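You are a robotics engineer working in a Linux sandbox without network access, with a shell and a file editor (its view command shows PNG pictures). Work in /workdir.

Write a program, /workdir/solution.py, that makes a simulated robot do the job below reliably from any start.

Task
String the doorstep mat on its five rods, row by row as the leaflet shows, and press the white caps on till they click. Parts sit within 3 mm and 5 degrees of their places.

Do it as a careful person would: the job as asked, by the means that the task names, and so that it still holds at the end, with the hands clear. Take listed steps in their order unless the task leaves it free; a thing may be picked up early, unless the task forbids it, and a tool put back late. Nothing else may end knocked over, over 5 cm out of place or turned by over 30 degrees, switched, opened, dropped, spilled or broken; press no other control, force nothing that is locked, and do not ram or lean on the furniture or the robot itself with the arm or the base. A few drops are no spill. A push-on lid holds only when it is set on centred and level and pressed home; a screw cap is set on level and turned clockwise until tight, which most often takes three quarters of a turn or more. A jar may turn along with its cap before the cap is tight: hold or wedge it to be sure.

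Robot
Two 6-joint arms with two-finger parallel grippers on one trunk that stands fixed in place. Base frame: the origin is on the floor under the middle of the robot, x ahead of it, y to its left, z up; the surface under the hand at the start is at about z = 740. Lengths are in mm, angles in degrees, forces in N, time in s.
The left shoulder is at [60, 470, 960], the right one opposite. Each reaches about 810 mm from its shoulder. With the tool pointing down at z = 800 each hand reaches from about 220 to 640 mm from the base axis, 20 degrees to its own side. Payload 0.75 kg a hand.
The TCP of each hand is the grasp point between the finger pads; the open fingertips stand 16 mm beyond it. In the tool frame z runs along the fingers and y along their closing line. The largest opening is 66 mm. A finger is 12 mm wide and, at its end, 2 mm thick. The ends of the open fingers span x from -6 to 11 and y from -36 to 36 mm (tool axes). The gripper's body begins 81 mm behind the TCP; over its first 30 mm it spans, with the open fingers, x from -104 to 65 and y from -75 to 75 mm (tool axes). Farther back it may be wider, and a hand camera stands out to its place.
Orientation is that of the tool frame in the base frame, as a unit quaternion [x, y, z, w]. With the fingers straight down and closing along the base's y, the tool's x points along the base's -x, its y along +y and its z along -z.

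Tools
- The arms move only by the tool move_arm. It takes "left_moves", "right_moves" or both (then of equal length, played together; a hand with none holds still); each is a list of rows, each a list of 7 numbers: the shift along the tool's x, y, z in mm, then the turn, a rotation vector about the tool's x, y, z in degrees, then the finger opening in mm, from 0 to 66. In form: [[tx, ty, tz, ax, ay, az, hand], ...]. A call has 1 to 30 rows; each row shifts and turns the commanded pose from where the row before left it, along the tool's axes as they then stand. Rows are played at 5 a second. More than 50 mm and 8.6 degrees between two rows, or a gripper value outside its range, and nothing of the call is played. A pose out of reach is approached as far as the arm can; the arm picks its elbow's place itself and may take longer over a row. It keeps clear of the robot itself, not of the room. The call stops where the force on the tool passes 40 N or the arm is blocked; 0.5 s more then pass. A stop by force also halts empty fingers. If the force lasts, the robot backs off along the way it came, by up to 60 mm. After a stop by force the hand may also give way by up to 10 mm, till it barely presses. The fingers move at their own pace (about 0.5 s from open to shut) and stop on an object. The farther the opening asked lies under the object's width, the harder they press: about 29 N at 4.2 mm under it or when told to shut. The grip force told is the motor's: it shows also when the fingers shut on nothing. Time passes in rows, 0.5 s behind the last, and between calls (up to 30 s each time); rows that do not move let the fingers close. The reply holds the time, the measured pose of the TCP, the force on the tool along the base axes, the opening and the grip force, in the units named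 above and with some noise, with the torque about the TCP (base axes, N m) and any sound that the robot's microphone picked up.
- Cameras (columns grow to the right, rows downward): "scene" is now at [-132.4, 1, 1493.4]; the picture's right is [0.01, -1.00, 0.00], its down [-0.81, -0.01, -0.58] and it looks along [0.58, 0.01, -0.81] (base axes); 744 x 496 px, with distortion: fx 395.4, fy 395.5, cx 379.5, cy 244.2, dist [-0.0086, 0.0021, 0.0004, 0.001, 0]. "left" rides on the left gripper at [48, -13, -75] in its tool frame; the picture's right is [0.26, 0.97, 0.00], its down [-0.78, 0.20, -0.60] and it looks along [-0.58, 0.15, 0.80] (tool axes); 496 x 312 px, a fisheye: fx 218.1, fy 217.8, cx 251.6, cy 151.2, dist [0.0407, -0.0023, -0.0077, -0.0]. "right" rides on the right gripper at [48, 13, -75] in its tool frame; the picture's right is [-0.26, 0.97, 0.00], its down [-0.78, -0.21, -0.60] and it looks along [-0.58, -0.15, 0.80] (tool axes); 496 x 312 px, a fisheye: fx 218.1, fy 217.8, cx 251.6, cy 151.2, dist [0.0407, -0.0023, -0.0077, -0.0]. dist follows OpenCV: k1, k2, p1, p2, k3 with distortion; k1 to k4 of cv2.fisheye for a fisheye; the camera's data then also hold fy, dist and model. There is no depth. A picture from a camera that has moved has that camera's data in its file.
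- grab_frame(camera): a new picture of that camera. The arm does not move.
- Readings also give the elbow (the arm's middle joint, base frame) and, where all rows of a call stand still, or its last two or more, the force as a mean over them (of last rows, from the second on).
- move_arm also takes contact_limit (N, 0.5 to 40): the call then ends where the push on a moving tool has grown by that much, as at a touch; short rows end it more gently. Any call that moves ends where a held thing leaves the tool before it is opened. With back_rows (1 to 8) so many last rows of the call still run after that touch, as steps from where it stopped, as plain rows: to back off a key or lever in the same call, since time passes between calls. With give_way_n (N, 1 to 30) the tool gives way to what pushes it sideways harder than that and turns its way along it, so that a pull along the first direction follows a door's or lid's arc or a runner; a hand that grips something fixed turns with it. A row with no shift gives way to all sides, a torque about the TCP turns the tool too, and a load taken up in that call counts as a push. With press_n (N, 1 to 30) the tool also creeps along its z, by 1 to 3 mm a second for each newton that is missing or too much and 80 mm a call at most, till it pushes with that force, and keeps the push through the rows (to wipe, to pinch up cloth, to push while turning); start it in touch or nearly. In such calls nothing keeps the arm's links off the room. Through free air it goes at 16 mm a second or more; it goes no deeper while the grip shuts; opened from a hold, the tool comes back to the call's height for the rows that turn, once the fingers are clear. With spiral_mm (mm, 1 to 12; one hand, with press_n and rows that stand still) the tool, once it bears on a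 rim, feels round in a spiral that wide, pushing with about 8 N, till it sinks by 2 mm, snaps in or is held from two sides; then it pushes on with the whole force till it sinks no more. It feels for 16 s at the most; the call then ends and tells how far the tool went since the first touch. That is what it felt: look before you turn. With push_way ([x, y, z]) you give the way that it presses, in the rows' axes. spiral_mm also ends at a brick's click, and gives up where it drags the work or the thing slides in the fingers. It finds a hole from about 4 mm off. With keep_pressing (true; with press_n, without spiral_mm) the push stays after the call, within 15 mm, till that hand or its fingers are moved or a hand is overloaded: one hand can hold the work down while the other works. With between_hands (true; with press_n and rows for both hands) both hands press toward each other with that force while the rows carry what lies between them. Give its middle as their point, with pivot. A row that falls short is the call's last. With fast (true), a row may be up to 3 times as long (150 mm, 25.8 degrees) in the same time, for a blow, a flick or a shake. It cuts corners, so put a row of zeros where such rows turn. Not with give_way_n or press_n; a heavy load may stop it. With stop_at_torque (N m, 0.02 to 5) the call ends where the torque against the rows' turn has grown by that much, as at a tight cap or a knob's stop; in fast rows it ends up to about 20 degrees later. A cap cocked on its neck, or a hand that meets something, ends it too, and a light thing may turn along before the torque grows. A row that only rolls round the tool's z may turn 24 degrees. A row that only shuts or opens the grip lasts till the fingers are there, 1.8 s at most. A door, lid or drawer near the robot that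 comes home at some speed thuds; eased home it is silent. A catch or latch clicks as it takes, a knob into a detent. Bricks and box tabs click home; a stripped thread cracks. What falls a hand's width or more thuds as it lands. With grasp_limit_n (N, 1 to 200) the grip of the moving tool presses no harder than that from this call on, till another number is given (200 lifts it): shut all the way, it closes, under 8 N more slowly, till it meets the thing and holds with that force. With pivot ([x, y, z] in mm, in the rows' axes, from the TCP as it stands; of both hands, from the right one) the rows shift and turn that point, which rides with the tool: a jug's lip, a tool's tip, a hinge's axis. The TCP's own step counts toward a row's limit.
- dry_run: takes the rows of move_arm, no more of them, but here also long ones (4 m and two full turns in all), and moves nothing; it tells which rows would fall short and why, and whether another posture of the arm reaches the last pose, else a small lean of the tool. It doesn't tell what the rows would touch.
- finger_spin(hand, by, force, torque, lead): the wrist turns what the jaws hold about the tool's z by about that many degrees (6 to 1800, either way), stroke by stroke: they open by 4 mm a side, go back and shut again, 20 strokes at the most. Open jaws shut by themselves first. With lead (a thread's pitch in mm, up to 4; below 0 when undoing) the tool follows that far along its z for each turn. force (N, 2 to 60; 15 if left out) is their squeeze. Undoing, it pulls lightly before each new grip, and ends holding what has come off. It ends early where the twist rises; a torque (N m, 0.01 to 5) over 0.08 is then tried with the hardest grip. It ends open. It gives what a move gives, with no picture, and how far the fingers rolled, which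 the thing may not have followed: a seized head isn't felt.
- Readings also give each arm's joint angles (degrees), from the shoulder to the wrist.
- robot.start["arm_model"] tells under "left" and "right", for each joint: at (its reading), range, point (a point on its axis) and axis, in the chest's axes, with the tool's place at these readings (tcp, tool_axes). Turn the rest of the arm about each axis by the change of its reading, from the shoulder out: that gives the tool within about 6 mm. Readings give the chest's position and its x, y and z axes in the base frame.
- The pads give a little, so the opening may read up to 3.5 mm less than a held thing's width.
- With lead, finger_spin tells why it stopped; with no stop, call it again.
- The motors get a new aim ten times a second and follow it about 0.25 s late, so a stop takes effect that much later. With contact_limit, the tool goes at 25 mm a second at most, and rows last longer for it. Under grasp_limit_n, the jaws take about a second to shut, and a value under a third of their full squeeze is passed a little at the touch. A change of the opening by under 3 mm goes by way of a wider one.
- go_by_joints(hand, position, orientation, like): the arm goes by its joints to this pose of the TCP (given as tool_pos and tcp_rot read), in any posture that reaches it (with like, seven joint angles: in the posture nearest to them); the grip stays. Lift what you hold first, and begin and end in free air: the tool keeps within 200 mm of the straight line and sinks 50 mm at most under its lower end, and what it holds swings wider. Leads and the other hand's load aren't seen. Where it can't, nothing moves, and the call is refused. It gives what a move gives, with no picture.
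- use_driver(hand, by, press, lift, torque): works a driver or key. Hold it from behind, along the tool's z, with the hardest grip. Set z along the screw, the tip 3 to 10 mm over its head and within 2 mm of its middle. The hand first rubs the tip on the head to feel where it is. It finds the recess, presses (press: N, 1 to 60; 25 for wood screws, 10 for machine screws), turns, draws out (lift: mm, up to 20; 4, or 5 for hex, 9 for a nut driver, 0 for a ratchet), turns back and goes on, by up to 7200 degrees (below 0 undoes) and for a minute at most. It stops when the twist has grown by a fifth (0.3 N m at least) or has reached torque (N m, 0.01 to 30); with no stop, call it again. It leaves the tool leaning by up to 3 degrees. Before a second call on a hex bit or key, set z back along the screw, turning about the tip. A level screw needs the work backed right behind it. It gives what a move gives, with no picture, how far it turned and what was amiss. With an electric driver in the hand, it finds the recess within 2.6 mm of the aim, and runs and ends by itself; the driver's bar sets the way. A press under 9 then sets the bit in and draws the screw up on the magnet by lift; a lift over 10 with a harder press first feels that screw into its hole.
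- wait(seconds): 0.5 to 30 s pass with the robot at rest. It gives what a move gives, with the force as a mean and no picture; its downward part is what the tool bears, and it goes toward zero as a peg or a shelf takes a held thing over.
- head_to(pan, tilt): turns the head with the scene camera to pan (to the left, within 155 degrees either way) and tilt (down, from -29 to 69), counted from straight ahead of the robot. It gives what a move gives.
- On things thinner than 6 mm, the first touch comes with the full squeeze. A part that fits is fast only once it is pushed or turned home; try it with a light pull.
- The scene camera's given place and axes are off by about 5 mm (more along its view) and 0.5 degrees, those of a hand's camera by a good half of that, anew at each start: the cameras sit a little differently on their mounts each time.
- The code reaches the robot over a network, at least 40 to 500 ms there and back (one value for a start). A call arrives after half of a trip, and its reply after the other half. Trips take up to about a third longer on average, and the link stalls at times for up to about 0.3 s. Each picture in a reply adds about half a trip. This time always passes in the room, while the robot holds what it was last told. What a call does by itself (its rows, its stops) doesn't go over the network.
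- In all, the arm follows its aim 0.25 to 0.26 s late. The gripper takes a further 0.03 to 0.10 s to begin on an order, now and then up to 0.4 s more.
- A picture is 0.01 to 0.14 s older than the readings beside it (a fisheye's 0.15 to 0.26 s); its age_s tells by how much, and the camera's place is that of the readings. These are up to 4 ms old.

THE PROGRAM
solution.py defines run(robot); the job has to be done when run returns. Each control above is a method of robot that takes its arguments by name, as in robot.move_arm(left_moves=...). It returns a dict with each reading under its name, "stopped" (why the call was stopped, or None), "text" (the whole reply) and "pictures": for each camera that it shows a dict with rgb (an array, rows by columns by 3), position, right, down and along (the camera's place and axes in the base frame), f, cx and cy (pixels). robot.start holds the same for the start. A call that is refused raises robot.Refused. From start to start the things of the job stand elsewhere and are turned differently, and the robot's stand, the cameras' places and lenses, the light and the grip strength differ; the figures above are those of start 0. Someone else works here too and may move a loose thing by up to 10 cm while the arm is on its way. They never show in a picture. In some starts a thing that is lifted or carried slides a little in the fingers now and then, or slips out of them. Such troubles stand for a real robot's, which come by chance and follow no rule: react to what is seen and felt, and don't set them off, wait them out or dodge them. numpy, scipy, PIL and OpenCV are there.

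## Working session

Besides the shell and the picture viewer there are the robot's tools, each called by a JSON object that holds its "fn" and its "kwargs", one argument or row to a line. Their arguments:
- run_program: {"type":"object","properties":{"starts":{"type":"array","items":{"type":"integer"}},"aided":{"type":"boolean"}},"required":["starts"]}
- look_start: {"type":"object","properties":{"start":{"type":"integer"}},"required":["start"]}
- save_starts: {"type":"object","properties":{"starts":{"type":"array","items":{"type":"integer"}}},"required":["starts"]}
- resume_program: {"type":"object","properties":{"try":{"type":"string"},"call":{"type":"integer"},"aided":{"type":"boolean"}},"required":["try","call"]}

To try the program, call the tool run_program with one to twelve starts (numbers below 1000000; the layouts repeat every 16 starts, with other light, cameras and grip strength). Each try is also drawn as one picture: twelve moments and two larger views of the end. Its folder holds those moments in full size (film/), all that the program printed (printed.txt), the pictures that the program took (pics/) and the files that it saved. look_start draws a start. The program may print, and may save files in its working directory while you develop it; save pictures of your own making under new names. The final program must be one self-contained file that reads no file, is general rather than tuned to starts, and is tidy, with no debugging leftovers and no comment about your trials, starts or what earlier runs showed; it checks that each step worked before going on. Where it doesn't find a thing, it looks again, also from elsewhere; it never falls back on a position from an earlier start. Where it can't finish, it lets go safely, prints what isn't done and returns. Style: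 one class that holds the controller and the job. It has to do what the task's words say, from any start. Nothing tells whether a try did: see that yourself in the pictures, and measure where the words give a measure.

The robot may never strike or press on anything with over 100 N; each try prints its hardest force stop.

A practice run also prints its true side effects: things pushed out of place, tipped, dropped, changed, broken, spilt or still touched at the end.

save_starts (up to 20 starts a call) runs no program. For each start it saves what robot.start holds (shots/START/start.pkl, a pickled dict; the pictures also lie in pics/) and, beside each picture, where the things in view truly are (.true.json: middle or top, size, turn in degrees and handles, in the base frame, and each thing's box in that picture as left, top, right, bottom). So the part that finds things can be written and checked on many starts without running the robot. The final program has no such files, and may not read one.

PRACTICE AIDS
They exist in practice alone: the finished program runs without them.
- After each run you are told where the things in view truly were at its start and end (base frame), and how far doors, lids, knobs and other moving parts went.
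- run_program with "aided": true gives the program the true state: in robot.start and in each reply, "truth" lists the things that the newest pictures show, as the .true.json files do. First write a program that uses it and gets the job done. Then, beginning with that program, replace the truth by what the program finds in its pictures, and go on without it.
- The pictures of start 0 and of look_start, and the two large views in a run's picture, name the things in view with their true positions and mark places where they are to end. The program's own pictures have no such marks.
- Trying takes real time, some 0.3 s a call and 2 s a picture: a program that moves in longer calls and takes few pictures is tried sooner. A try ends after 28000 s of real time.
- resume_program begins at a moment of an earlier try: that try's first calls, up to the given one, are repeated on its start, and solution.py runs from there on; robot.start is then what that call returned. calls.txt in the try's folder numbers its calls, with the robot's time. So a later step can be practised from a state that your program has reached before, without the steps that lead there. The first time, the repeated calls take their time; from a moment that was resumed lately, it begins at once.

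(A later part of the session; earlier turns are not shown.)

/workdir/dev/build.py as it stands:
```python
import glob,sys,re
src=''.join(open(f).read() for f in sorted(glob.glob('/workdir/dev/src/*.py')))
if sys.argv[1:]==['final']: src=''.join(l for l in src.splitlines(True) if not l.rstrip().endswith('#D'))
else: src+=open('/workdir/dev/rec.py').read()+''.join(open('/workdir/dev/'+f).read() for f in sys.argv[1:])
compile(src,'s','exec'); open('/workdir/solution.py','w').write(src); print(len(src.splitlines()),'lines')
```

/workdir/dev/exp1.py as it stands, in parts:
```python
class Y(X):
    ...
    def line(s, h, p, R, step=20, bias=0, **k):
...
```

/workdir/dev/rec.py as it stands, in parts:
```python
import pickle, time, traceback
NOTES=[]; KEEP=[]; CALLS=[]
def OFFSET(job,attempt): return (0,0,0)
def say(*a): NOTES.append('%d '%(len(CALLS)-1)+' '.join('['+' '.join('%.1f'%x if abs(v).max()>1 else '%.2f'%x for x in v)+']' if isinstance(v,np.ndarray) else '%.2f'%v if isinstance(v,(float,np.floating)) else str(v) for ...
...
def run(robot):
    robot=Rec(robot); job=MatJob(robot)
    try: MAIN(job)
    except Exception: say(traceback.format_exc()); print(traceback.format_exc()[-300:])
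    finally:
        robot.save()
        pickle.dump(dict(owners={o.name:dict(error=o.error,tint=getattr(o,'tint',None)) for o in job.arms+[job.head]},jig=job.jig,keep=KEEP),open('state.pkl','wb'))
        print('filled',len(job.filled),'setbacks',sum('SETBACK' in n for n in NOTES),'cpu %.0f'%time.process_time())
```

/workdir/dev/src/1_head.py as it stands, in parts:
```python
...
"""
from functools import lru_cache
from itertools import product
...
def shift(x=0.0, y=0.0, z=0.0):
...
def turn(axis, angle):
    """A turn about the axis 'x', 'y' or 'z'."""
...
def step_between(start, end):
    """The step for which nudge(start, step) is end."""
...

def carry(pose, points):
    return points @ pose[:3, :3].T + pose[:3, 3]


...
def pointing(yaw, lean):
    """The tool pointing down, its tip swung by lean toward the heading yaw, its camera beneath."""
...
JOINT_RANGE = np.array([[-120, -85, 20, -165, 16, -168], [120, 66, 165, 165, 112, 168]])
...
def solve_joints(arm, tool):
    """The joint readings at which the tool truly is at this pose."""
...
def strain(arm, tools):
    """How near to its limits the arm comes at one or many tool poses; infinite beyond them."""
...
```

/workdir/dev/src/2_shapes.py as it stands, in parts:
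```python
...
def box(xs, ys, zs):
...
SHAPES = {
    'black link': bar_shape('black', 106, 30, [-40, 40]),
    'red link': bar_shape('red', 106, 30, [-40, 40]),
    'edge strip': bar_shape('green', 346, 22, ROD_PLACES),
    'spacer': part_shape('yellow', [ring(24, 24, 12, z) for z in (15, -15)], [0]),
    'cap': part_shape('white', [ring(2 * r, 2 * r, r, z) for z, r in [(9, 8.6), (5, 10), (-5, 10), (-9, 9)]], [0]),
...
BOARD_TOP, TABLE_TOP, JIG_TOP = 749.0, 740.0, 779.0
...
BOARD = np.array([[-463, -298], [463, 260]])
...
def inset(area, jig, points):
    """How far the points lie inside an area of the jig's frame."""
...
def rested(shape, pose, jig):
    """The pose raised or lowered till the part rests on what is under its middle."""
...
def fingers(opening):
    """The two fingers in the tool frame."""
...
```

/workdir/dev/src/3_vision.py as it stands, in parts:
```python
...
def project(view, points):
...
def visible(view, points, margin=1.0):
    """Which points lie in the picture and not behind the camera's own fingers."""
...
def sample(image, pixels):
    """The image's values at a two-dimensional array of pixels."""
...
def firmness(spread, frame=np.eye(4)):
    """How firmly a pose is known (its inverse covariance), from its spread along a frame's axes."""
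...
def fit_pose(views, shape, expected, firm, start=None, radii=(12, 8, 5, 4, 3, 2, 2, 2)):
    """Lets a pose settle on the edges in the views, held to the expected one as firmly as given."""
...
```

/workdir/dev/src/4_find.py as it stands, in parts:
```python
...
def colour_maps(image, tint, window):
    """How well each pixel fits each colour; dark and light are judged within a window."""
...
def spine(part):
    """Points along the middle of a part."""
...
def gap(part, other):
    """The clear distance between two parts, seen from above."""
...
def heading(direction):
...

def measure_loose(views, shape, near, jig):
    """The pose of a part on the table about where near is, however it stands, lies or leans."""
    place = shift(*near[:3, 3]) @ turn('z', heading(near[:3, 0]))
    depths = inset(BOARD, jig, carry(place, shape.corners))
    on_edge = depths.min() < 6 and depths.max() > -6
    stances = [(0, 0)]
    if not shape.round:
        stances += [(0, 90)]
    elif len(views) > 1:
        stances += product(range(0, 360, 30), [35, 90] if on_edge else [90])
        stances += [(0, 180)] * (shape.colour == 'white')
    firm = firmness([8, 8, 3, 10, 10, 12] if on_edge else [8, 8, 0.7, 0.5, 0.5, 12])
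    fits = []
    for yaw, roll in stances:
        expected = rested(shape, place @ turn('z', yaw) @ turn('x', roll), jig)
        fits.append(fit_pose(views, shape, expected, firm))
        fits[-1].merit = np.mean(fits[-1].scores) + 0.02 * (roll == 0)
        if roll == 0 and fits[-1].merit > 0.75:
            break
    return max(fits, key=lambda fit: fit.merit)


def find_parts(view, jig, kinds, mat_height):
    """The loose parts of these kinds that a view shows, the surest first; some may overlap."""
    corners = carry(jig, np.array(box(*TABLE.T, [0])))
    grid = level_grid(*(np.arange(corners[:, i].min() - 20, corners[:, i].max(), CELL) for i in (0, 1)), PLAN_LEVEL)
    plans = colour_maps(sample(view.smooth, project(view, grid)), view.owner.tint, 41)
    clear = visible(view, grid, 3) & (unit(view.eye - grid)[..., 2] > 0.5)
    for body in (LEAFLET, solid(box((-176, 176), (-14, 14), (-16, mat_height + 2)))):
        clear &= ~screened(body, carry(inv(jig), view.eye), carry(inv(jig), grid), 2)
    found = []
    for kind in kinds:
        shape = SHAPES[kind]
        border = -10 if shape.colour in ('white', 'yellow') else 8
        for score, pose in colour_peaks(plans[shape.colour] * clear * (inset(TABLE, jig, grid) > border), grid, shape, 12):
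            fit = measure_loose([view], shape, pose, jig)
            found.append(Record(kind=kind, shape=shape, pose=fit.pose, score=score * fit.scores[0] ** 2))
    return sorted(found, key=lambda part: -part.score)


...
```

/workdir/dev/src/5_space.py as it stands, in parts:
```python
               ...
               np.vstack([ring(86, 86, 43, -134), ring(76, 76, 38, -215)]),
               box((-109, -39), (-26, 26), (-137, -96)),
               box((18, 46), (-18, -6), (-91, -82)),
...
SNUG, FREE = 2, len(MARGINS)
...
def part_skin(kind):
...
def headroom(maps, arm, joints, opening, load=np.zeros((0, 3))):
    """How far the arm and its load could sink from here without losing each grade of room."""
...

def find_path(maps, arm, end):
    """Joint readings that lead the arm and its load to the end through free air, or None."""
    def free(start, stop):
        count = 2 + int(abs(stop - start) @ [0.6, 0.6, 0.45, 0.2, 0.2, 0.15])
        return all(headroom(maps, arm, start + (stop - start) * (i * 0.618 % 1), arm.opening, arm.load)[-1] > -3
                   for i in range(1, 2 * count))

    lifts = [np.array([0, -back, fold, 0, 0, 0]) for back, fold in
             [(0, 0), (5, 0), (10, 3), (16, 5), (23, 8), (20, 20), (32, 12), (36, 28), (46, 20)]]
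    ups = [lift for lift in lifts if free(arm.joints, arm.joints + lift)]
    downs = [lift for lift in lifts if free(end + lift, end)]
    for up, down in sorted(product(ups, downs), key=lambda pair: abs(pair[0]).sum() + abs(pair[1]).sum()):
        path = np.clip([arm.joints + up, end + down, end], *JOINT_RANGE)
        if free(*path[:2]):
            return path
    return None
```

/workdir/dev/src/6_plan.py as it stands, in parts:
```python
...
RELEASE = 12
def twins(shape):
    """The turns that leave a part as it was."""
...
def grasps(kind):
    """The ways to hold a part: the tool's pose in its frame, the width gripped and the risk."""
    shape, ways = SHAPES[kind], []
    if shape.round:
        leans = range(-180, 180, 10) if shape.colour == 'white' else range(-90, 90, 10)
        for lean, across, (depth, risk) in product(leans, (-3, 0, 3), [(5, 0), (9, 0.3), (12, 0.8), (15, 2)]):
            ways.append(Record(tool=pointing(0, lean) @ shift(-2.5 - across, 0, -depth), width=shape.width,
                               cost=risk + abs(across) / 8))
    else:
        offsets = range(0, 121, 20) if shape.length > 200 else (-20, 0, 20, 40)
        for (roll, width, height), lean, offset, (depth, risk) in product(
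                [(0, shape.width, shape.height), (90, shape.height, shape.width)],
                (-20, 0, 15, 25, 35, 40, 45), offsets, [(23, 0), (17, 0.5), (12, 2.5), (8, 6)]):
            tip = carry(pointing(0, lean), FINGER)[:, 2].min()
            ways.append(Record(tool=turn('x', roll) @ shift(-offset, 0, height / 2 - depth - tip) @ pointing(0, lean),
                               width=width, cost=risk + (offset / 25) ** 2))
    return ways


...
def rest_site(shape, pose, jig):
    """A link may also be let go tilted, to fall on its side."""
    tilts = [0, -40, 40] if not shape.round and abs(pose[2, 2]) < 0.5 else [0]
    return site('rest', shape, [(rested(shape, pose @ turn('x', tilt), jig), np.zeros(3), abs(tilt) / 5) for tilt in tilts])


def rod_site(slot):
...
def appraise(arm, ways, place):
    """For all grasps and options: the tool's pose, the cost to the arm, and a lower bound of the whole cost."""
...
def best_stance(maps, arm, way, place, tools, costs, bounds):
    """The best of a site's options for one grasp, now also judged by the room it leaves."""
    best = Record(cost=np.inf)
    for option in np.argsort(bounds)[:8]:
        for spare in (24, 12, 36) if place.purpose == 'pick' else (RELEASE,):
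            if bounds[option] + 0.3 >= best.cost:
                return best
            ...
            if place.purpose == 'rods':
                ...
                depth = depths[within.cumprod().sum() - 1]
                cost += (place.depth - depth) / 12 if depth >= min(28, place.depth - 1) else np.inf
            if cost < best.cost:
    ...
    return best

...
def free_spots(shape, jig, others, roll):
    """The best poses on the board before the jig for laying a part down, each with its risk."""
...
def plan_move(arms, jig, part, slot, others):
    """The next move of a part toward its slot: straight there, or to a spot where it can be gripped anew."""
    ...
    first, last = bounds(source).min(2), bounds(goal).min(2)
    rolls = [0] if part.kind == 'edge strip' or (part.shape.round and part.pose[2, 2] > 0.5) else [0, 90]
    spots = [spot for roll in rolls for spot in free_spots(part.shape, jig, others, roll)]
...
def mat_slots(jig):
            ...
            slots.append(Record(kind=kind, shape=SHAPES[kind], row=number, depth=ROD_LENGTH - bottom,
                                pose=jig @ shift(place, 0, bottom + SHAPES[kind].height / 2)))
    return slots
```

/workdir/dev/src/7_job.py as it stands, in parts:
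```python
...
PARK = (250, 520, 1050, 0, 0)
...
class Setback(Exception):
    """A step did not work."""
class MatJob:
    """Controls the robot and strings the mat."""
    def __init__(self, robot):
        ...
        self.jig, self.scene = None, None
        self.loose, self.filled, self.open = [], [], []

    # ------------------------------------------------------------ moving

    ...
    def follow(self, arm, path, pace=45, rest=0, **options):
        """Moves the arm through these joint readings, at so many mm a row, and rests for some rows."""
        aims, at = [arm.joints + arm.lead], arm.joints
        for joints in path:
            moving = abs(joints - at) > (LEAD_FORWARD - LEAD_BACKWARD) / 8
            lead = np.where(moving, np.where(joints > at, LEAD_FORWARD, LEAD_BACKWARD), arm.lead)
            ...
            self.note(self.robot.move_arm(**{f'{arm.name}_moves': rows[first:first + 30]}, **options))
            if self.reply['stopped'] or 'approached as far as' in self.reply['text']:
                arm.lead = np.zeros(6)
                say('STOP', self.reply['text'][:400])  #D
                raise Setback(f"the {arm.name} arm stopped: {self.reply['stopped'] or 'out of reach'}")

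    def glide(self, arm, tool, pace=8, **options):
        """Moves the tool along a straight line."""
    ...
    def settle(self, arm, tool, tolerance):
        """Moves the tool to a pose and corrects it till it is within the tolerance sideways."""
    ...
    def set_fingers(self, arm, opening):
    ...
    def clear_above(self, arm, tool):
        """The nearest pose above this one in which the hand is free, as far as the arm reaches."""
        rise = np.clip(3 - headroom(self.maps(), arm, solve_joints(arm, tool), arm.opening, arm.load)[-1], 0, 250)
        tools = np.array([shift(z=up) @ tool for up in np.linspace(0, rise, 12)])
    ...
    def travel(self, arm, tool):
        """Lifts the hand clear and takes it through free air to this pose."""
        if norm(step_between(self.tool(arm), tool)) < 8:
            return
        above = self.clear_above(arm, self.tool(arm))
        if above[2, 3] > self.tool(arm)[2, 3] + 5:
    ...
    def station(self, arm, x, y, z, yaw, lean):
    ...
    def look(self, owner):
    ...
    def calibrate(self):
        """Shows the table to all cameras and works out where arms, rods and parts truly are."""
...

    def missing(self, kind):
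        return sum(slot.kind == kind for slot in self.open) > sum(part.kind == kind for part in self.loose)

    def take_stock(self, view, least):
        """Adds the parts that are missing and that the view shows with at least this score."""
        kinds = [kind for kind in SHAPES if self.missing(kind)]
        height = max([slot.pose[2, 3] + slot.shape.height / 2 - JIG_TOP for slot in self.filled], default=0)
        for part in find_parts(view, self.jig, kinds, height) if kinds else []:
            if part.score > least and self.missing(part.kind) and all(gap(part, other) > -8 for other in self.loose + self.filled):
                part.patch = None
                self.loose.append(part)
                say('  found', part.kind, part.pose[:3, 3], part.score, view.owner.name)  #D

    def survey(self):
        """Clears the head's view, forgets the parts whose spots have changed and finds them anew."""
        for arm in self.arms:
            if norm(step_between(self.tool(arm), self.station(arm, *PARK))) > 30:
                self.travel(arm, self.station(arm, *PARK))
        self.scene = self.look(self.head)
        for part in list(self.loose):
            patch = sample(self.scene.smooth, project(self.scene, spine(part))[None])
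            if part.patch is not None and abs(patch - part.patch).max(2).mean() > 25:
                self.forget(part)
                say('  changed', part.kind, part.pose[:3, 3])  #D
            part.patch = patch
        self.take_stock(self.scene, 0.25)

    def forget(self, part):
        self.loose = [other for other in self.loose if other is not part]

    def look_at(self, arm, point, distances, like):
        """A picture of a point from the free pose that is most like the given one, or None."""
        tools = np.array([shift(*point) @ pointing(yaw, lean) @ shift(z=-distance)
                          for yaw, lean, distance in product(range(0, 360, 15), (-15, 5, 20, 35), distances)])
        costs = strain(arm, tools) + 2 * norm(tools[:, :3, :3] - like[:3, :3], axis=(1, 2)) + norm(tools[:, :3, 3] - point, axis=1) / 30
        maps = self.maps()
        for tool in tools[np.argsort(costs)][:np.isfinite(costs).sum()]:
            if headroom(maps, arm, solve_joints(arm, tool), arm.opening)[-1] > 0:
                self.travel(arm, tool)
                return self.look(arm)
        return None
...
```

View /workdir/view/m0.png

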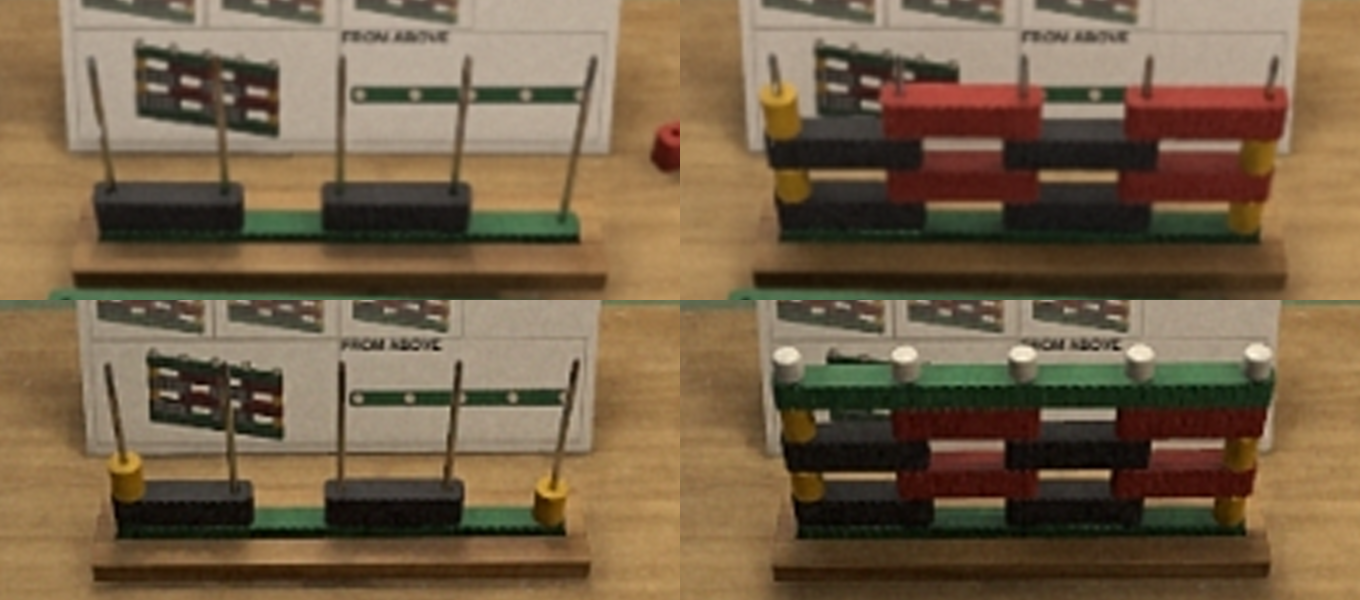

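```bash
cd /workdir/dev; python - <<'E'
s=open('src/5_space.py').read()
s=s.replace("box((-109, -39), (-26, 26), (-137, -96)),","box((-109, -39), (-26, 26), (-137, -113)) + box([-101], (-26, 26), [-96]),")
a=s.index('def find_path')
s=s[:a]+'''def find_path(maps, arm, end):
    """Joint readings that lead the arm and its load up, across through free air and down to the end, or None."""
    def room(joints):
        return (headroom(maps, arm, joints, arm.opening or arm.width, arm.load) > -3).sum()

    def free(start, stop, grade):
        count = 4 + int(abs(stop - start) @ [1.2, 1.2, 0.9, 0.4, 0.4, 0.3])
        return all(room(start + (stop - start) * (i * 0.618 % 1)) >= grade for i in range(1, count))

    lifts = np.array([[0, -back, fold, 0, 0, 0] for back, fold in
                      [(2, 0), (5, 0), (10, 2), (16, 4), (23, 8), (20, 20), (32, 12), (36, 28), (46, 20)]])
    ups, downs = ([lift for lift in lifts if room(joints + lift) == FREE and free(joints, joints + lift, room(joints) - 1)]
                  for joints in (arm.joints, end))
    for up, down in sorted(product(ups, downs), key=lambda pair: np.abs(pair).sum()):
        path = np.clip([arm.joints + up, end + down, end], *JOINT_RANGE)
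        if free(*path[:2], FREE):
            return path
    return None


'''
open('src/5_space.py','w').write(s)

s=open('src/6_plan.py').read()
s=s.replace('''        offsets = range(0, 121, 20) if shape.length > 200 else (-20, 0, 20, 40)
''','')
s=s.replace("(-20, 0, 15, 25, 35, 40, 45), offsets,","(-20, 0, 15, 25, 35, 43, 50), (-20, 0, 10, 20, 40),")
s=s.replace("cost=risk + (offset / 25) ** 2))","cost=risk + offset ** 2 * shape.length / 65000))")
s=s.replace("tilts = [0, -40, 40]","tilts = [0, -37, 37]").replace('"""A link may also be let go tilted','"""A bar may also be let go tilted')
s=s.replace("[(rested(shape, pose @ turn('x', tilt), jig), np.zeros(3), abs(tilt) / 5) for tilt in tilts])","[(shift(z=3) @ rested(shape, pose @ turn('x', tilt), jig), np.zeros(3), abs(tilt) / 5)\n                                for tilt in tilts])")
s=s.replace("rolls = [0] if part.kind == 'edge strip' or (part.shape.round and part.pose[2, 2] > 0.5) else [0, 90]","rolls = [0] if part.shape.round and part.pose[2, 2] > 0.5 else [0, 90]")
s=s.replace("cost += (place.depth - depth) / 12 if","cost += ((place.depth - depth) / 28) ** 2 if")
open('src/6_plan.py','w').write(s)

s=open('src/4_find.py').read()
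a=s.index('def measure_loose'); b=s.index('def find_parts')
s=s[:a]+'''def colour_share(view, shape, pose):
    """How much of a part's colour the view shows where the part would be."""
    points = spine(Record(shape=shape, pose=pose))
    points = points[visible(view, points, 4)]
    plan = colour_maps(view.smooth, view.owner.tint, 199)['grey' if shape.colour == 'white' else shape.colour]
    return sample(plan.astype(np.float32), project(view, points)[None]).mean() if len(points) else 0.0


def measure_loose(views, shape, near, jig, effort=0):
    """The pose of a part on the table about where near is; with more effort, less usual poses are tried."""
    place = shift(*near[:3, 3]) @ turn('z', heading(near[:3, 0]))
    depths = inset(BOARD, jig, carry(place, shape.corners))
    free = firmness([8, 8, 4, 12, 12, 12])
    flat = free if depths.min() < 6 and depths.max() > -6 else firmness([8, 8, 0.7, 0.5, 0.5, 12])
    stances = [np.eye(4)]
    if not shape.round:
        slides = (0, -12, 12, -24, 24) if effort else [0]
        stances = [shift(slide) @ turn('x', roll) for slide in slides for roll in (0, 90)]
    elif effort:
        stances += [turn('z', yaw) @ turn('x', 90) for yaw in range(0, 360, 30)] + [turn('x', 180)]
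    starts = [(rested(shape, place @ stance, jig), flat, 0.02) for stance in stances]
    if effort > 1:
        ranges = [10, 10, 12, 180, 0, 180] if shape.round else [10, 10, 12, 8, 20, 90]
        for x, y, z, yaw, pitch, roll in np.random.default_rng(0).uniform(-1, 1, (60 * effort, 6)) * ranges:
            start = rested(shape, place @ shift(x, y) @ turn('z', yaw) @ turn('y', pitch) @ turn('x', roll), jig)
            starts.append((shift(z=max(0, 2 * z)) @ start, free, 0))
    fits = [fit_pose(views, shape, start, firm) for start, firm, _ in starts]
    merits = [np.mean(fit.scores) + bonus + 0.02 * (fit.pose[2, 2] > 0.99) for fit, (_, _, bonus) in zip(fits, starts)]
    return fits[np.argmax(merits)]


'''+s[b:]
open('src/4_find.py','w').write(s)

s=open('src/7_job.py').read()
s=s.replace('''        self.loose, self.filled, self.open = [], [], []
''','''        self.loose, self.filled, self.open = [], [], []
        self.false_finds, self.laid_down = [], np.zeros(3)
''')
s=s.replace('''        aims, at = [arm.joints + arm.lead], arm.joints
''','''        aims, at = [arm.joints + arm.lead], arm.joints
        dev = (arm.name, arm.joints, arm.lead, pace, rest, arm.part is not None, path)  #D
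''')
s=s.replace('''            if self.reply['stopped'] or 'approached as far as' in self.reply['text']:
                arm.lead = np.zeros(6)
                say('STOP', self.reply['text'][:400])  #D
                raise Setback(f"the {arm.name} arm stopped: {self.reply['stopped'] or 'out of reach'}")
''','''            stopped = self.reply['stopped'] or ('approached as far as' in self.reply['text'] and 'out of reach')
            if stopped:
                arm.lead = np.zeros(6)
                say('STOP', [line[:300] for line in self.reply['text'].split('\\n') if 'row' in line])  #D
            if arm.part and arm.width < 14:
                kind = arm.part.kind
                self.set_hold(arm, None, None)
                raise Setback(f'the {kind} slipped out of the fingers')
            if stopped:
                raise Setback(f'the {arm.name} arm stopped: {stopped}')
        MOVES.append((*dev, arm.lead, arm.joints, arm.push))  #D
''')
a=s.index("    def missing(")
s=s[:a]+'''    def missing(self, kind):
        return sum(slot.kind == kind for slot in self.open) > sum(part.kind == kind for part in self.loose)

    def patch(self, part):
        return sample(self.scene.smooth, project(self.scene, spine(part))[None])

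    def forget(self, part):
        self.loose = [other for other in self.loose if other is not part]

    def take_stock(self, view, least):
        """Adds the parts that are missing and that the view shows with at least this score."""
        kinds = [kind for kind in SHAPES if self.missing(kind)]
        height = max([slot.pose[2, 3] + slot.shape.height / 2 - JIG_TOP for slot in self.filled], default=0)
        found = find_parts(view, self.jig, kinds, height) if kinds else []
        for part in found:
            part.score /= 3 ** sum(norm(part.pose[:2, 3] - place[:2]) < 10 for place in self.false_finds)
        for part in sorted(found, key=lambda part: -part.score):
            if part.score > least and self.missing(part.kind) and all(gap(part, other) > -8 for other in self.loose + self.filled):
                part.patch = self.patch(part)
                self.loose.append(part)
                say('  found', part.kind, part.pose[:3, 3], part.score, view.owner.name)  #D

    def park(self, arm):
        if norm(step_between(self.tool(arm), self.station(arm, *PARK))) > 30:
            self.travel(arm, self.station(arm, *PARK))

    def survey(self):
        """Clears the head's view, takes a picture and forgets the parts whose spots have changed."""
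        for arm in self.arms:
            self.park(arm)
        self.scene = self.look(self.head)
        say('  changes', np.array([abs(self.patch(part) - part.patch).max(2).mean() for part in self.loose] + [0]))  #D
        self.loose = [part for part in self.loose if abs(self.patch(part) - part.patch).max(2).mean() < 15]

    def look_at(self, arm, point, distances, like):
        """A picture of a point from the free pose that is most like the given one, or None."""
        tools = np.array([shift(*point) @ pointing(yaw, lean) @ shift(z=-distance)
                          for yaw, lean, distance in product(range(0, 360, 15), (-15, 5, 20, 35, 50), distances)])
        costs = strain(arm, tools) + 2 * unlike(tools, like) + norm(tools[:, :3, 3] - point, axis=1) / 30
        maps, arm.opening = self.maps(), 66
        for tool in tools[np.argsort(costs)][:np.isfinite(costs).sum()]:
            if headroom(maps, arm, solve_joints(arm, tool), arm.opening)[-1] > 0:
                self.travel(arm, tool)
                return self.look(arm)
        return None

    def nearer_arm(self, point):
        """The arm on the point's side, with the other one out of its way."""
        self.park(self.arms[int(point[1] >= 0)])
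        return self.arms[int(point[1] < 0)]

    def search(self, kinds):
        """Looks over the table with the hands' cameras till no part of these kinds is missing."""
        for x, y in [(120, -60), (-120, -60), (0, 130), (-250, 150), (-290, -120), (-450, 40), (-430, 220),
                     (250, 150), (290, -120), (450, 40), (430, 220)]:
            if any(self.missing(kind) for kind in kinds):
                point = carry(self.jig, np.array([x, y, -15]))
                arm = self.nearer_arm(point)
                view = self.look_at(arm, point, (150, 200, 250), pointing(heading(point - arm.shoulder[:3, 3]), -15))
                say('  search', point, view is not None)  #D
                if view:
                    self.take_stock(view, 0.2)

    def inspect(self, arm, part, like):
        """Measures a part from close by, and from other sides too unless it plainly stands upright."""
        views = []
        for swing in (0, 80, -80):
            views += filter(None, [self.look_at(arm, part.pose[:3, 3], (70, 110, 160, 210), turn('z', swing) @ like)])
            if not views:
                break
            fit = measure_loose(views, part.shape, part.pose, self.jig, len(views))
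            share = np.mean([colour_share(view, part.shape, fit.pose) for view in views])
            say('  inspect', part.kind, fit.pose[:3, 3], step_between(part.pose, fit.pose)[:3], 'up', fit.pose[2, 2], np.array(fit.scores), share)  #D
            KEEP.append((len(CALLS) - 1, part.kind, fit.pose))  #D
            plain = fit.pose[2, 2] > 0.995 and fit.scores[0] > 0.6
            if share > 0.25 and (plain or len(views) > 1 and np.mean(fit.scores) > 0.45):
                part.pose = fit.pose
                return
            if share < 0.05:
                break
        self.forget(part)
        self.false_finds.append(part.pose[:3, 3])
        raise Setback(f'the {part.kind} is not where it was seen')

    def measure_held(self, arm):
        """Measures how the part sits in the fingers, and gives its pose."""
        view, shape = self.look(arm), arm.part.shape
        fit = fit_pose([view], shape, view.tool @ arm.hold, firmness([1.5, 0.7, 1.5, 0.7, 3, 0.7], view.tool))
        if fit.scores[0] < 0.6:
            starts = [view.tool @ shift(x, 0, z) @ turn('y', pitch) @ arm.hold
                      for x, z, pitch in product((-7, 0, 7), (-4, 4), range(-36, 37, 12))]
            fits = [fit_pose([view], shape, start, firmness([5, 0.7, 5, 0.7, 8, 0.7], view.tool)) for start in starts]
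            fit = max(fits + [fit], key=lambda other: other.scores[0] + 0.08 * (other is fit))
        say('  held', step_between(arm.hold, inv(view.tool) @ fit.pose), fit.scores[0], 'at', fit.pose[:3, 3])  #D
        KEEP.append((len(CALLS) - 1, arm.part.kind, fit.pose))  #D
        self.set_hold(arm, arm.part, inv(view.tool) @ fit.pose)
        return fit.pose

    def sits(self, slot, view):
        """Whether the view shows the slot's part in its place."""
        fit = fit_pose([view], slot.shape, slot.pose, firmness([1, 1, 2, 0.5, 0.5, 0.5]), radii=(4, 3, 2, 2))
        share = 0.5 if slot.kind == 'cap' else colour_share(view, slot.shape, fit.pose)
        say('  sits', slot.kind, view.owner.name, fit.pose[:3, 3] - slot.pose[:3, 3], fit.scores[0], share)  #D
        return norm(fit.pose[:3, 3] - slot.pose[:3, 3]) < 3 and fit.scores[0] + share / 2 > 0.75

    def is_filled(self, slot):
        """Whether the slot's part is in place; a hand looks too if the head sees what was not expected."""
        filled = self.sits(slot, self.scene)
        if filled != slot.served:
            point = slot.pose[:3, 3]
            view = self.look_at(self.nearer_arm(point), point, (110, 160, 210), pointing(0, 35))
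            filled = self.sits(slot, view) if view else filled
        slot.served = False
        return filled

    # ------------------------------------------------------------ handling parts

    def set_hold(self, arm, part, hold):
        """Notes which part the hand holds, and its pose in the tool's frame."""
        arm.part, arm.hold = part, hold
        arm.load = carry(hold, part_skin(part.kind)) if part else np.zeros((0, 3))

    def descend(self, arm, tool, height):
        """Comes down in stages to this height above a pose, correcting the course at each, or to a touch."""
        for _ in range(12):
            above = self.tool(arm)[2, 3] - tool[2, 3]
            if above < height + 3:
                break
            aside = norm(self.tool(arm)[:2, 3] - tool[:2, 3])
            self.glide(arm, shift(z=max(height, above - (8 if aside > 3 else 30))) @ tool)
            if arm.push > 12:
                break

    def pick(self, part, move):
        arm, take = move.arm, move.take
        arm.opening = min(take.opening, 66)
        self.travel(arm, self.clear_above(arm, take.tool))
        self.descend(arm, take.tool, 30)
        self.follow(arm, [], rest=1)
        fit = fit_pose([self.look(arm)], part.shape, part.pose, firmness([1, 1, 0.5, 0.5, 0.5, 2]))
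        change = step_between(part.pose, fit.pose)
        say('  near', change, fit.scores[0])  #D
        KEEP.append((len(CALLS) - 1, part.kind, fit.pose))  #D
        if fit.scores[0] < 0.35 or norm(change) > 6:
            self.forget(part)
            raise Setback(f'the {part.kind} has moved')
        tool = fit.pose @ inv(part.pose) @ take.tool
        self.settle(arm, shift(z=14) @ tool, 2)
        self.settle(arm, shift(z=1.5) @ tool, 1.2)
        self.set_fingers(arm, 0)
        self.forget(part)
        say('  gripped', arm.width, move.way.width)  #D
        if not -4 < arm.width - move.way.width < 6:
            self.set_fingers(arm, take.opening)
            raise Setback(f'the fingers did not close on the {part.kind}')
        self.set_hold(arm, part, shift(*carry(inv(self.tool(arm)), tool[:3, 3]) * [1, 0, 1]) @ inv(move.way.tool))
        self.glide(arm, self.clear_above(arm, self.tool(arm)), 10, rest=1)
        self.measure_held(arm)

    def release(self, arm):
        """Opens the fingers a little; one that lies under the part is drawn out."""
        self.set_hold(arm, None, None)
        self.set_fingers(arm, arm.width + RELEASE)
        if abs(self.tool(arm)[2, 1]) > 0.5:
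            self.glide(arm, self.tool(arm) @ shift(z=-45))

    def stance(self, arm, place, maps):
        """The best way to bring the part to a site as it now sits in the fingers."""
        way = Record(tool=inv(arm.hold), width=arm.width)
        tools, costs, bounds = (column[0] for column in appraise(arm, [way], place))
        detour = 2 * np.minimum(unlike(tools, self.tool(arm)), 0.5)
        return best_stance(maps, arm, way, place, tools, costs + detour, bounds + detour)

    def approach(self, arm, place, height):
        """Carries the part to this height over a site, measuring it again there; gives the stance taken."""
        for _ in range(3):
            stance = self.stance(arm, place, self.maps())
            if stance.cost == np.inf:
                break
            step = step_between(self.tool(arm), stance.tool)
            if norm(step[:2]) > 10 or norm(step[3:]) > 5 or step[2] > -height / 2:
                self.travel(arm, self.clear_above(arm, stance.tool))
            self.descend(arm, stance.tool, height)
            self.follow(arm, [], rest=1)
            self.measure_held(arm)
            if norm(step_between(stance.tool, stance.pose @ inv(arm.hold))) < 5:
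                stance.tool = stance.pose @ inv(arm.hold)
                return stance
        raise Setback(f'the {arm.part.kind} sits badly in the fingers')

    def set_down(self, arm, place):
        tool = self.approach(arm, place, 20).tool
        self.descend(arm, tool, 6)
        self.descend(arm, tool, -3)
        self.laid_down = carry(tool, arm.hold[:3, 3])
        self.release(arm)

    def put_away(self, arm):
        """Lays the held part on the board wherever that can be done."""
        shape, maps = arm.part.shape, self.maps()
        places = [rest_site(shape, spot.pose, self.jig)
                  for roll in (0, 90) for spot in free_spots(shape, self.jig, self.loose, roll)]
        self.set_down(arm, min(places, key=lambda place: self.stance(arm, place, maps).cost - 8 * place.poses[0, 2, 2]))

    def feed(self, arm, tool, slot):
        """Lowers the part over the rods' tips, and presses a cap till it clicks; tells whether it went on."""
        depth = tool[2, 3] - self.tool(arm)[2, 3]
        for _ in range(20):
            self.glide(arm, shift(z=-depth - 4) @ tool if depth < 4 else shift(z=-4) @ self.tool(arm), 5)
            depth = tool[2, 3] - self.tool(arm)[2, 3]
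            say('   depth', depth, 'snap' in self.reply['text'])  #D
            if slot.kind == 'cap' and 'snap' in self.reply['text']:
                slot.clicked = True
                return True
            if arm.push > (28 if slot.kind == 'cap' and depth > 7 else 8) or depth > (17 if slot.kind == 'cap' else 12):
                break
        self.follow(arm, [], rest=1)
        mouths = np.outer(slot.shape.holes, X) - slot.shape.height / 2 * Z
        pose = inv(slot.pose) @ self.measure_held(arm)
        misses = [carry(pose @ twin, mouths) - mouths - slot.depth * Z for twin in twins(slot.shape)]
        return abs(pose[2, 2]) > 0.98 and any(abs(miss[:, :2]).max() < 5 and -25 < miss[:, 2].max() < -6 for miss in misses)

    def string(self, arm, slot):
        """Sets the held part on its rods, feeling round if it misses, and takes it down as far as the hand can."""
        place = rod_site(slot)
        for probe in range(10):
            stance = self.approach(arm, place, 13)
            tool = shift(*carry(turn('z', 137 * probe), 0.9 * np.sqrt(max(probe - 1, 0)) * X)) @ stance.tool
            say('  probe', probe, stance.cost, float(stance.depth))  #D
            tool = shift(*OFFSET(self, probe)) @ tool  #D
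            self.settle(arm, shift(z=6) @ tool, 1.5)
            if self.feed(arm, tool, slot):
                self.descend(arm, shift(z=-stance.depth) @ stance.tool, 3)
                slot.served = True
                self.release(arm)
                return
            self.glide(arm, shift(z=20) @ tool)
        raise Setback(f'the {slot.kind} does not go on')

    def press_cap(self, slot):
        """Presses with the shut fingers on a cap that sits on its rod but was not heard to click."""
        place, maps = rod_site(slot), self.maps()
        ways = [Record(tool=shift(z=9) @ pointing(0, lean) @ shift(-7, 0, -16), width=0) for lean in (15, 30, 45)]
        stance, arm = min(((best_stance(maps, arm, way, place, *ends), arm) for arm in self.arms
                           for way, *ends in zip(ways, *appraise(arm, ways, place))), key=lambda pair: pair[0].cost)
        if stance.cost == np.inf:
            raise Setback('the cap is out of reach')
        for other in self.arms:
            self.park(other)
        self.set_fingers(arm, 0)
        self.travel(arm, self.clear_above(arm, stance.tool))
        self.settle(arm, stance.tool, 1.5)
        for _ in range(12):
            self.glide(arm, shift(z=-4) @ self.tool(arm), 5)
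            if 'snap' in self.reply['text'] or arm.push > 28:
                slot.clicked = slot.served = True
                return
        raise Setback('the cap was not pressed home')

    # ------------------------------------------------------------ the course of the work

    def choose(self, slot):
        """A part for the slot and its move: the one just laid ready, else the one most in the mat's way."""
        self.take_stock(self.scene, 0.2)
        if not any(part.kind == slot.kind for part in self.loose):
            self.take_stock(self.scene, 0.06)
        if not any(part.kind == slot.kind for part in self.loose):
            self.false_finds = []
            self.search([slot.kind])
        behind = Record(shape=SHAPES['edge strip'], pose=self.jig @ shift(y=-30))
        parts = [part for part in self.loose if part.kind == slot.kind]
        for part in sorted(parts, key=lambda part: (norm(part.pose[:3, 3] - self.laid_down) > 30, gap(part, behind))):
            move = self.plan(part, slot)
            if move.cost < np.inf:
                return part, move
        raise Setback(f'no {slot.kind} is in sight and in reach')

    def plan(self, part, slot):
        return plan_move(self.arms, self.jig, part, slot, [other for other in self.loose + self.filled if other is not part])

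    def advance(self, slot):
        """Looks how things stand and takes the next step toward filling the slot."""
        for arm in self.arms:
            if arm.part:
                self.put_away(arm)
        self.survey()
        if self.is_filled(slot):
            if slot.kind == 'cap' and not slot.clicked:
                self.press_cap(slot)
            else:
                self.filled.append(self.open.pop(0))
            return
        part, move = self.choose(slot)
        self.park(self.other(move.arm))
        self.inspect(move.arm, part, move.take.tool)
        move = self.plan(part, slot)
        if move.cost == np.inf:
            raise Setback(f'the {slot.kind} cannot be gripped as it lies')
        say('PLAN', slot.row, slot.kind, part.pose[:3, 3], move.arm.name, move.cost, move.target.purpose, move.way.tool[:3, 3], 'lean', int(np.degrees(np.arccos(-move.take.tool[2, 2]))), int(np.degrees(np.arccos(-move.give.tool[2, 2]))), 'depth', int(move.give.depth), 't', int(self.reply['t']))  #D
        self.park(self.other(move.arm))
        self.pick(part, move)
        if move.target.purpose == 'rods':
            self.string(move.arm, slot)
        else:
            self.set_down(move.arm, move.target)

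    def other(self, arm):
        return self.arms[arm is self.arms[0]]

    def work(self):
        """Fills the slots in their order; gives the reason if it has to stop short."""
        self.calibrate()
        self.search(SHAPES)
        reason = 'too many steps'
        while self.open and self.open[0].steps < 16:
            self.open[0].steps += 1
            try:
                self.advance(self.open[0])
            except (Setback, self.robot.Refused) as setback:
                reason = setback
                say('SETBACK', setback)  #D
        if self.open:
            raise Setback(reason)

    def let_go(self, arm):
        """Leaves nothing in the hand and takes it clear of the work."""
        try:
            if arm.part:
                self.put_away(arm)
            self.park(arm)
        except (Setback, self.robot.Refused):
            sink = headroom(self.maps(), arm, arm.joints, arm.width, arm.load)[0]
            with suppress(Setback, self.robot.Refused):
                if arm.part:
                    self.descend(arm, shift(z=-sink) @ self.tool(arm), 0)
            with suppress(Setback, self.robot.Refused):
                self.release(arm)
                self.follow(arm, [arm.joints - [0, 20, 0, 0, 0, 0]], 20)

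    def run(self):
        try:
            self.work()
        except (Setback, self.robot.Refused) as setback:
            undone = ', '.join(f'{slot.kind} of row {slot.row}' for slot in self.open) or 'the whole mat'
            print(f'Not done: {undone} ({setback}).')
        if self.jig is not None:
            for arm in self.arms:
                self.let_go(arm)


def run(robot):
    MatJob(robot).run()
'''
s=s.replace("solve_joints(arm, tool), arm.opening, arm.load)[-1], 0, 250)","solve_joints(arm, tool), arm.opening or arm.width, arm.load)[-1], 0, 250)")
s=s.replace('''        if norm(step_between(self.tool(arm), tool)) < 8:
            return
        above''','''        above''')
open('src/7_job.py','w').write(s)
s=open('src/6_plan.py').read()
s=s.replace("pose=jig @ shift(place, 0, bottom + SHAPES[kind].height / 2)))","pose=jig @ shift(place, 0, bottom + SHAPES[kind].height / 2),\n                                steps=0, served=False, clicked=False))")
open('src/6_plan.py','w').write(s)
s=open('src/1_head.py').read()
s=s.replace("from functools","from contextlib import suppress\nfrom functools")
s=s.replace('''def carry(''','''def unlike(poses, other):
    """How differently each of the poses is turned than the other, from 0 to 2.8."""
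    return norm(poses[:, :3, :3] - other[:3, :3], axis=(1, 2))


def carry(''')
open('src/1_head.py','w').write(s)
s=open('rec.py').read()
s=s.replace("CALLS=[]","CALLS=[]; MOVES=[]").replace("keep=KEEP)","keep=KEEP,moves=MOVES)").replace("print(traceback.format_exc()[-300:])","print(traceback.format_exc()[-120:])")
open('rec.py','w').write(s)
E
python build.py; export OMP_NUM_THREADS=1; python tplan.py 0 4 5 7 | cut -c1-1000
```

```text
1434 lines
0:  b:L3(l43/43 s20 q57 f11) b:L12(l0/0 s-0 q87 @366,103)R8(l43/43 s10 q43 f62) s:L6(l0/0 s-2 q88 @366,103)R1(l30/30 s2 q57 f11) s:L1(l20/20 s-5 q56 f18) r:R16(l19/15 s-0 q56 @406,23)L6(l50/50 s-0 q37 f47) r:R3(l25/25 s10 q45 f38) b:L2(l35/35 s-0 q45 f15) b:L7(l0/0 s-0 q87 @366,103)R2(l43/43 s10 q44 f8) s:L6(l0/0 s1 q54 @406,23)R1(l10/10 s-4 q47 f0) s:L1(l20/20 s1 q57 f0) r:R8(l50/50 s40 q35 f20) r:R2(l20/20 s-20 q42 f0) e:R20(l54/50 s10 q38 f0) c:R8(l0/0 s-2 q65 @406,-56)L2(l20/20 s3 q58 f0) c:R5(l50/50 s6 q43 f0) c:R4(l40/40 s4 q52 f0) t5
4:  b:L6(l43/43 s20 q40 f11) b:L32(l34/57 s20 q104 @376,193)L6(l25/90 s10 q73 f34) s:L7(l20/20 s-5 q59 @456,-6)R1(l30/30 s2 q51 f11) s:L1(l20/20 s-5 q49 f18) r:R23(l15/15 s-0 q64 @456,-46)L17(l50/50 s40 q31 f80) r:R12(l50/50 s40 q36 f0) b:L3(l43/43 s20 q40 f0) b:L29(l0/53 s-20 q65 @456,-86)R5(l15/90 s-0 q68 f0) s:L7(l20/20 s-5 q59 @456,-6)R1(l30/30 s2 q51 f0) s:L1(l20/20 s1 q48 f0) r:R14(l0/0 s-0 q60 @456,-86)L9(l50/50 s40 q31 f20) r:R7(l50/50 s40 q36 f0) e:FAIL[403.  75.] c:R8(l0/0 s-2 q59 @416,-46)L2(l20/20 s3 q50 f0) c:R8(l0/0 s-2 q59 @416,-46)L3(l30/30 s5 q49 f0) c:R7(l50/50 s10 q35 f0) t6
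5:  b:FAIL[608.  82.] b:L29(l0/0 s40 q94 @326,143)R8(l43/43 s10 q43 f62) s:R6(l40/40 s6 q64 f0) s:L1(l20/20 s-5 q56 f18) r:R15(l50/50 s40 q33 f74) r:R11(l28/25 s-0 q41 f38) b:L2(l35/35 s-0 q45 f15) b:L8(l0/0 s-0 q103 @326,143)R2(l43/43 s10 q44 f8) s:L6(l10/10 s-4 q94 @326,63)R0(l10/10 s-1 q47 f1) s:L1(l20/20 s-5 q56 f0) r:L6(l50/50 s-0 q37 f5) r:R1(l25/25 s10 q45 f0) e:R4(l50/50 s10 q39 f0) c:R8(l0/0 s-2 q65 @406,-56)L2(l20/20 s3 q58 f0) c:R5(l50/50 s6 q43 f0) c:R4(l40/40 s4 q52 f0) t12
7:  b:L26(l35/35 s40 q66 f0) b:L9(l43/43 s10 q38 f62) s:L8(l50/50 s-15 q34 f0) s:L1(l20/20 s-5 q60 f18) r:R8(l0/0 s-0 q88 @326,-77)L3(l25/25 s20 q44 f35) r:R3(l43/43 s20 q40 f0) b:L0(l15/15 s-0 q49 f7) b:L3(l43/43 s10 q39 f8) s:L6(l50/50 s8 q36 f29) s:L0(l10/10 s-4 q54 f0) r:R7(l0/0 s-0 q88 @326,-77)L1(l35/35 s-0 q50 f0) r:R8(l15/90 s-0 q87 f0) e:L2(l43/43 s-0 q49 f0) c:R6(l0/0 s-2 q55 @366,3)L1(l0/0 s-2 q47 f0) c:R8(l0/0 s-2 q55 @366,3)L1(l10/10 s-5 q44 f0) c:R7(l50/50 s10 q35 f0) t5
```

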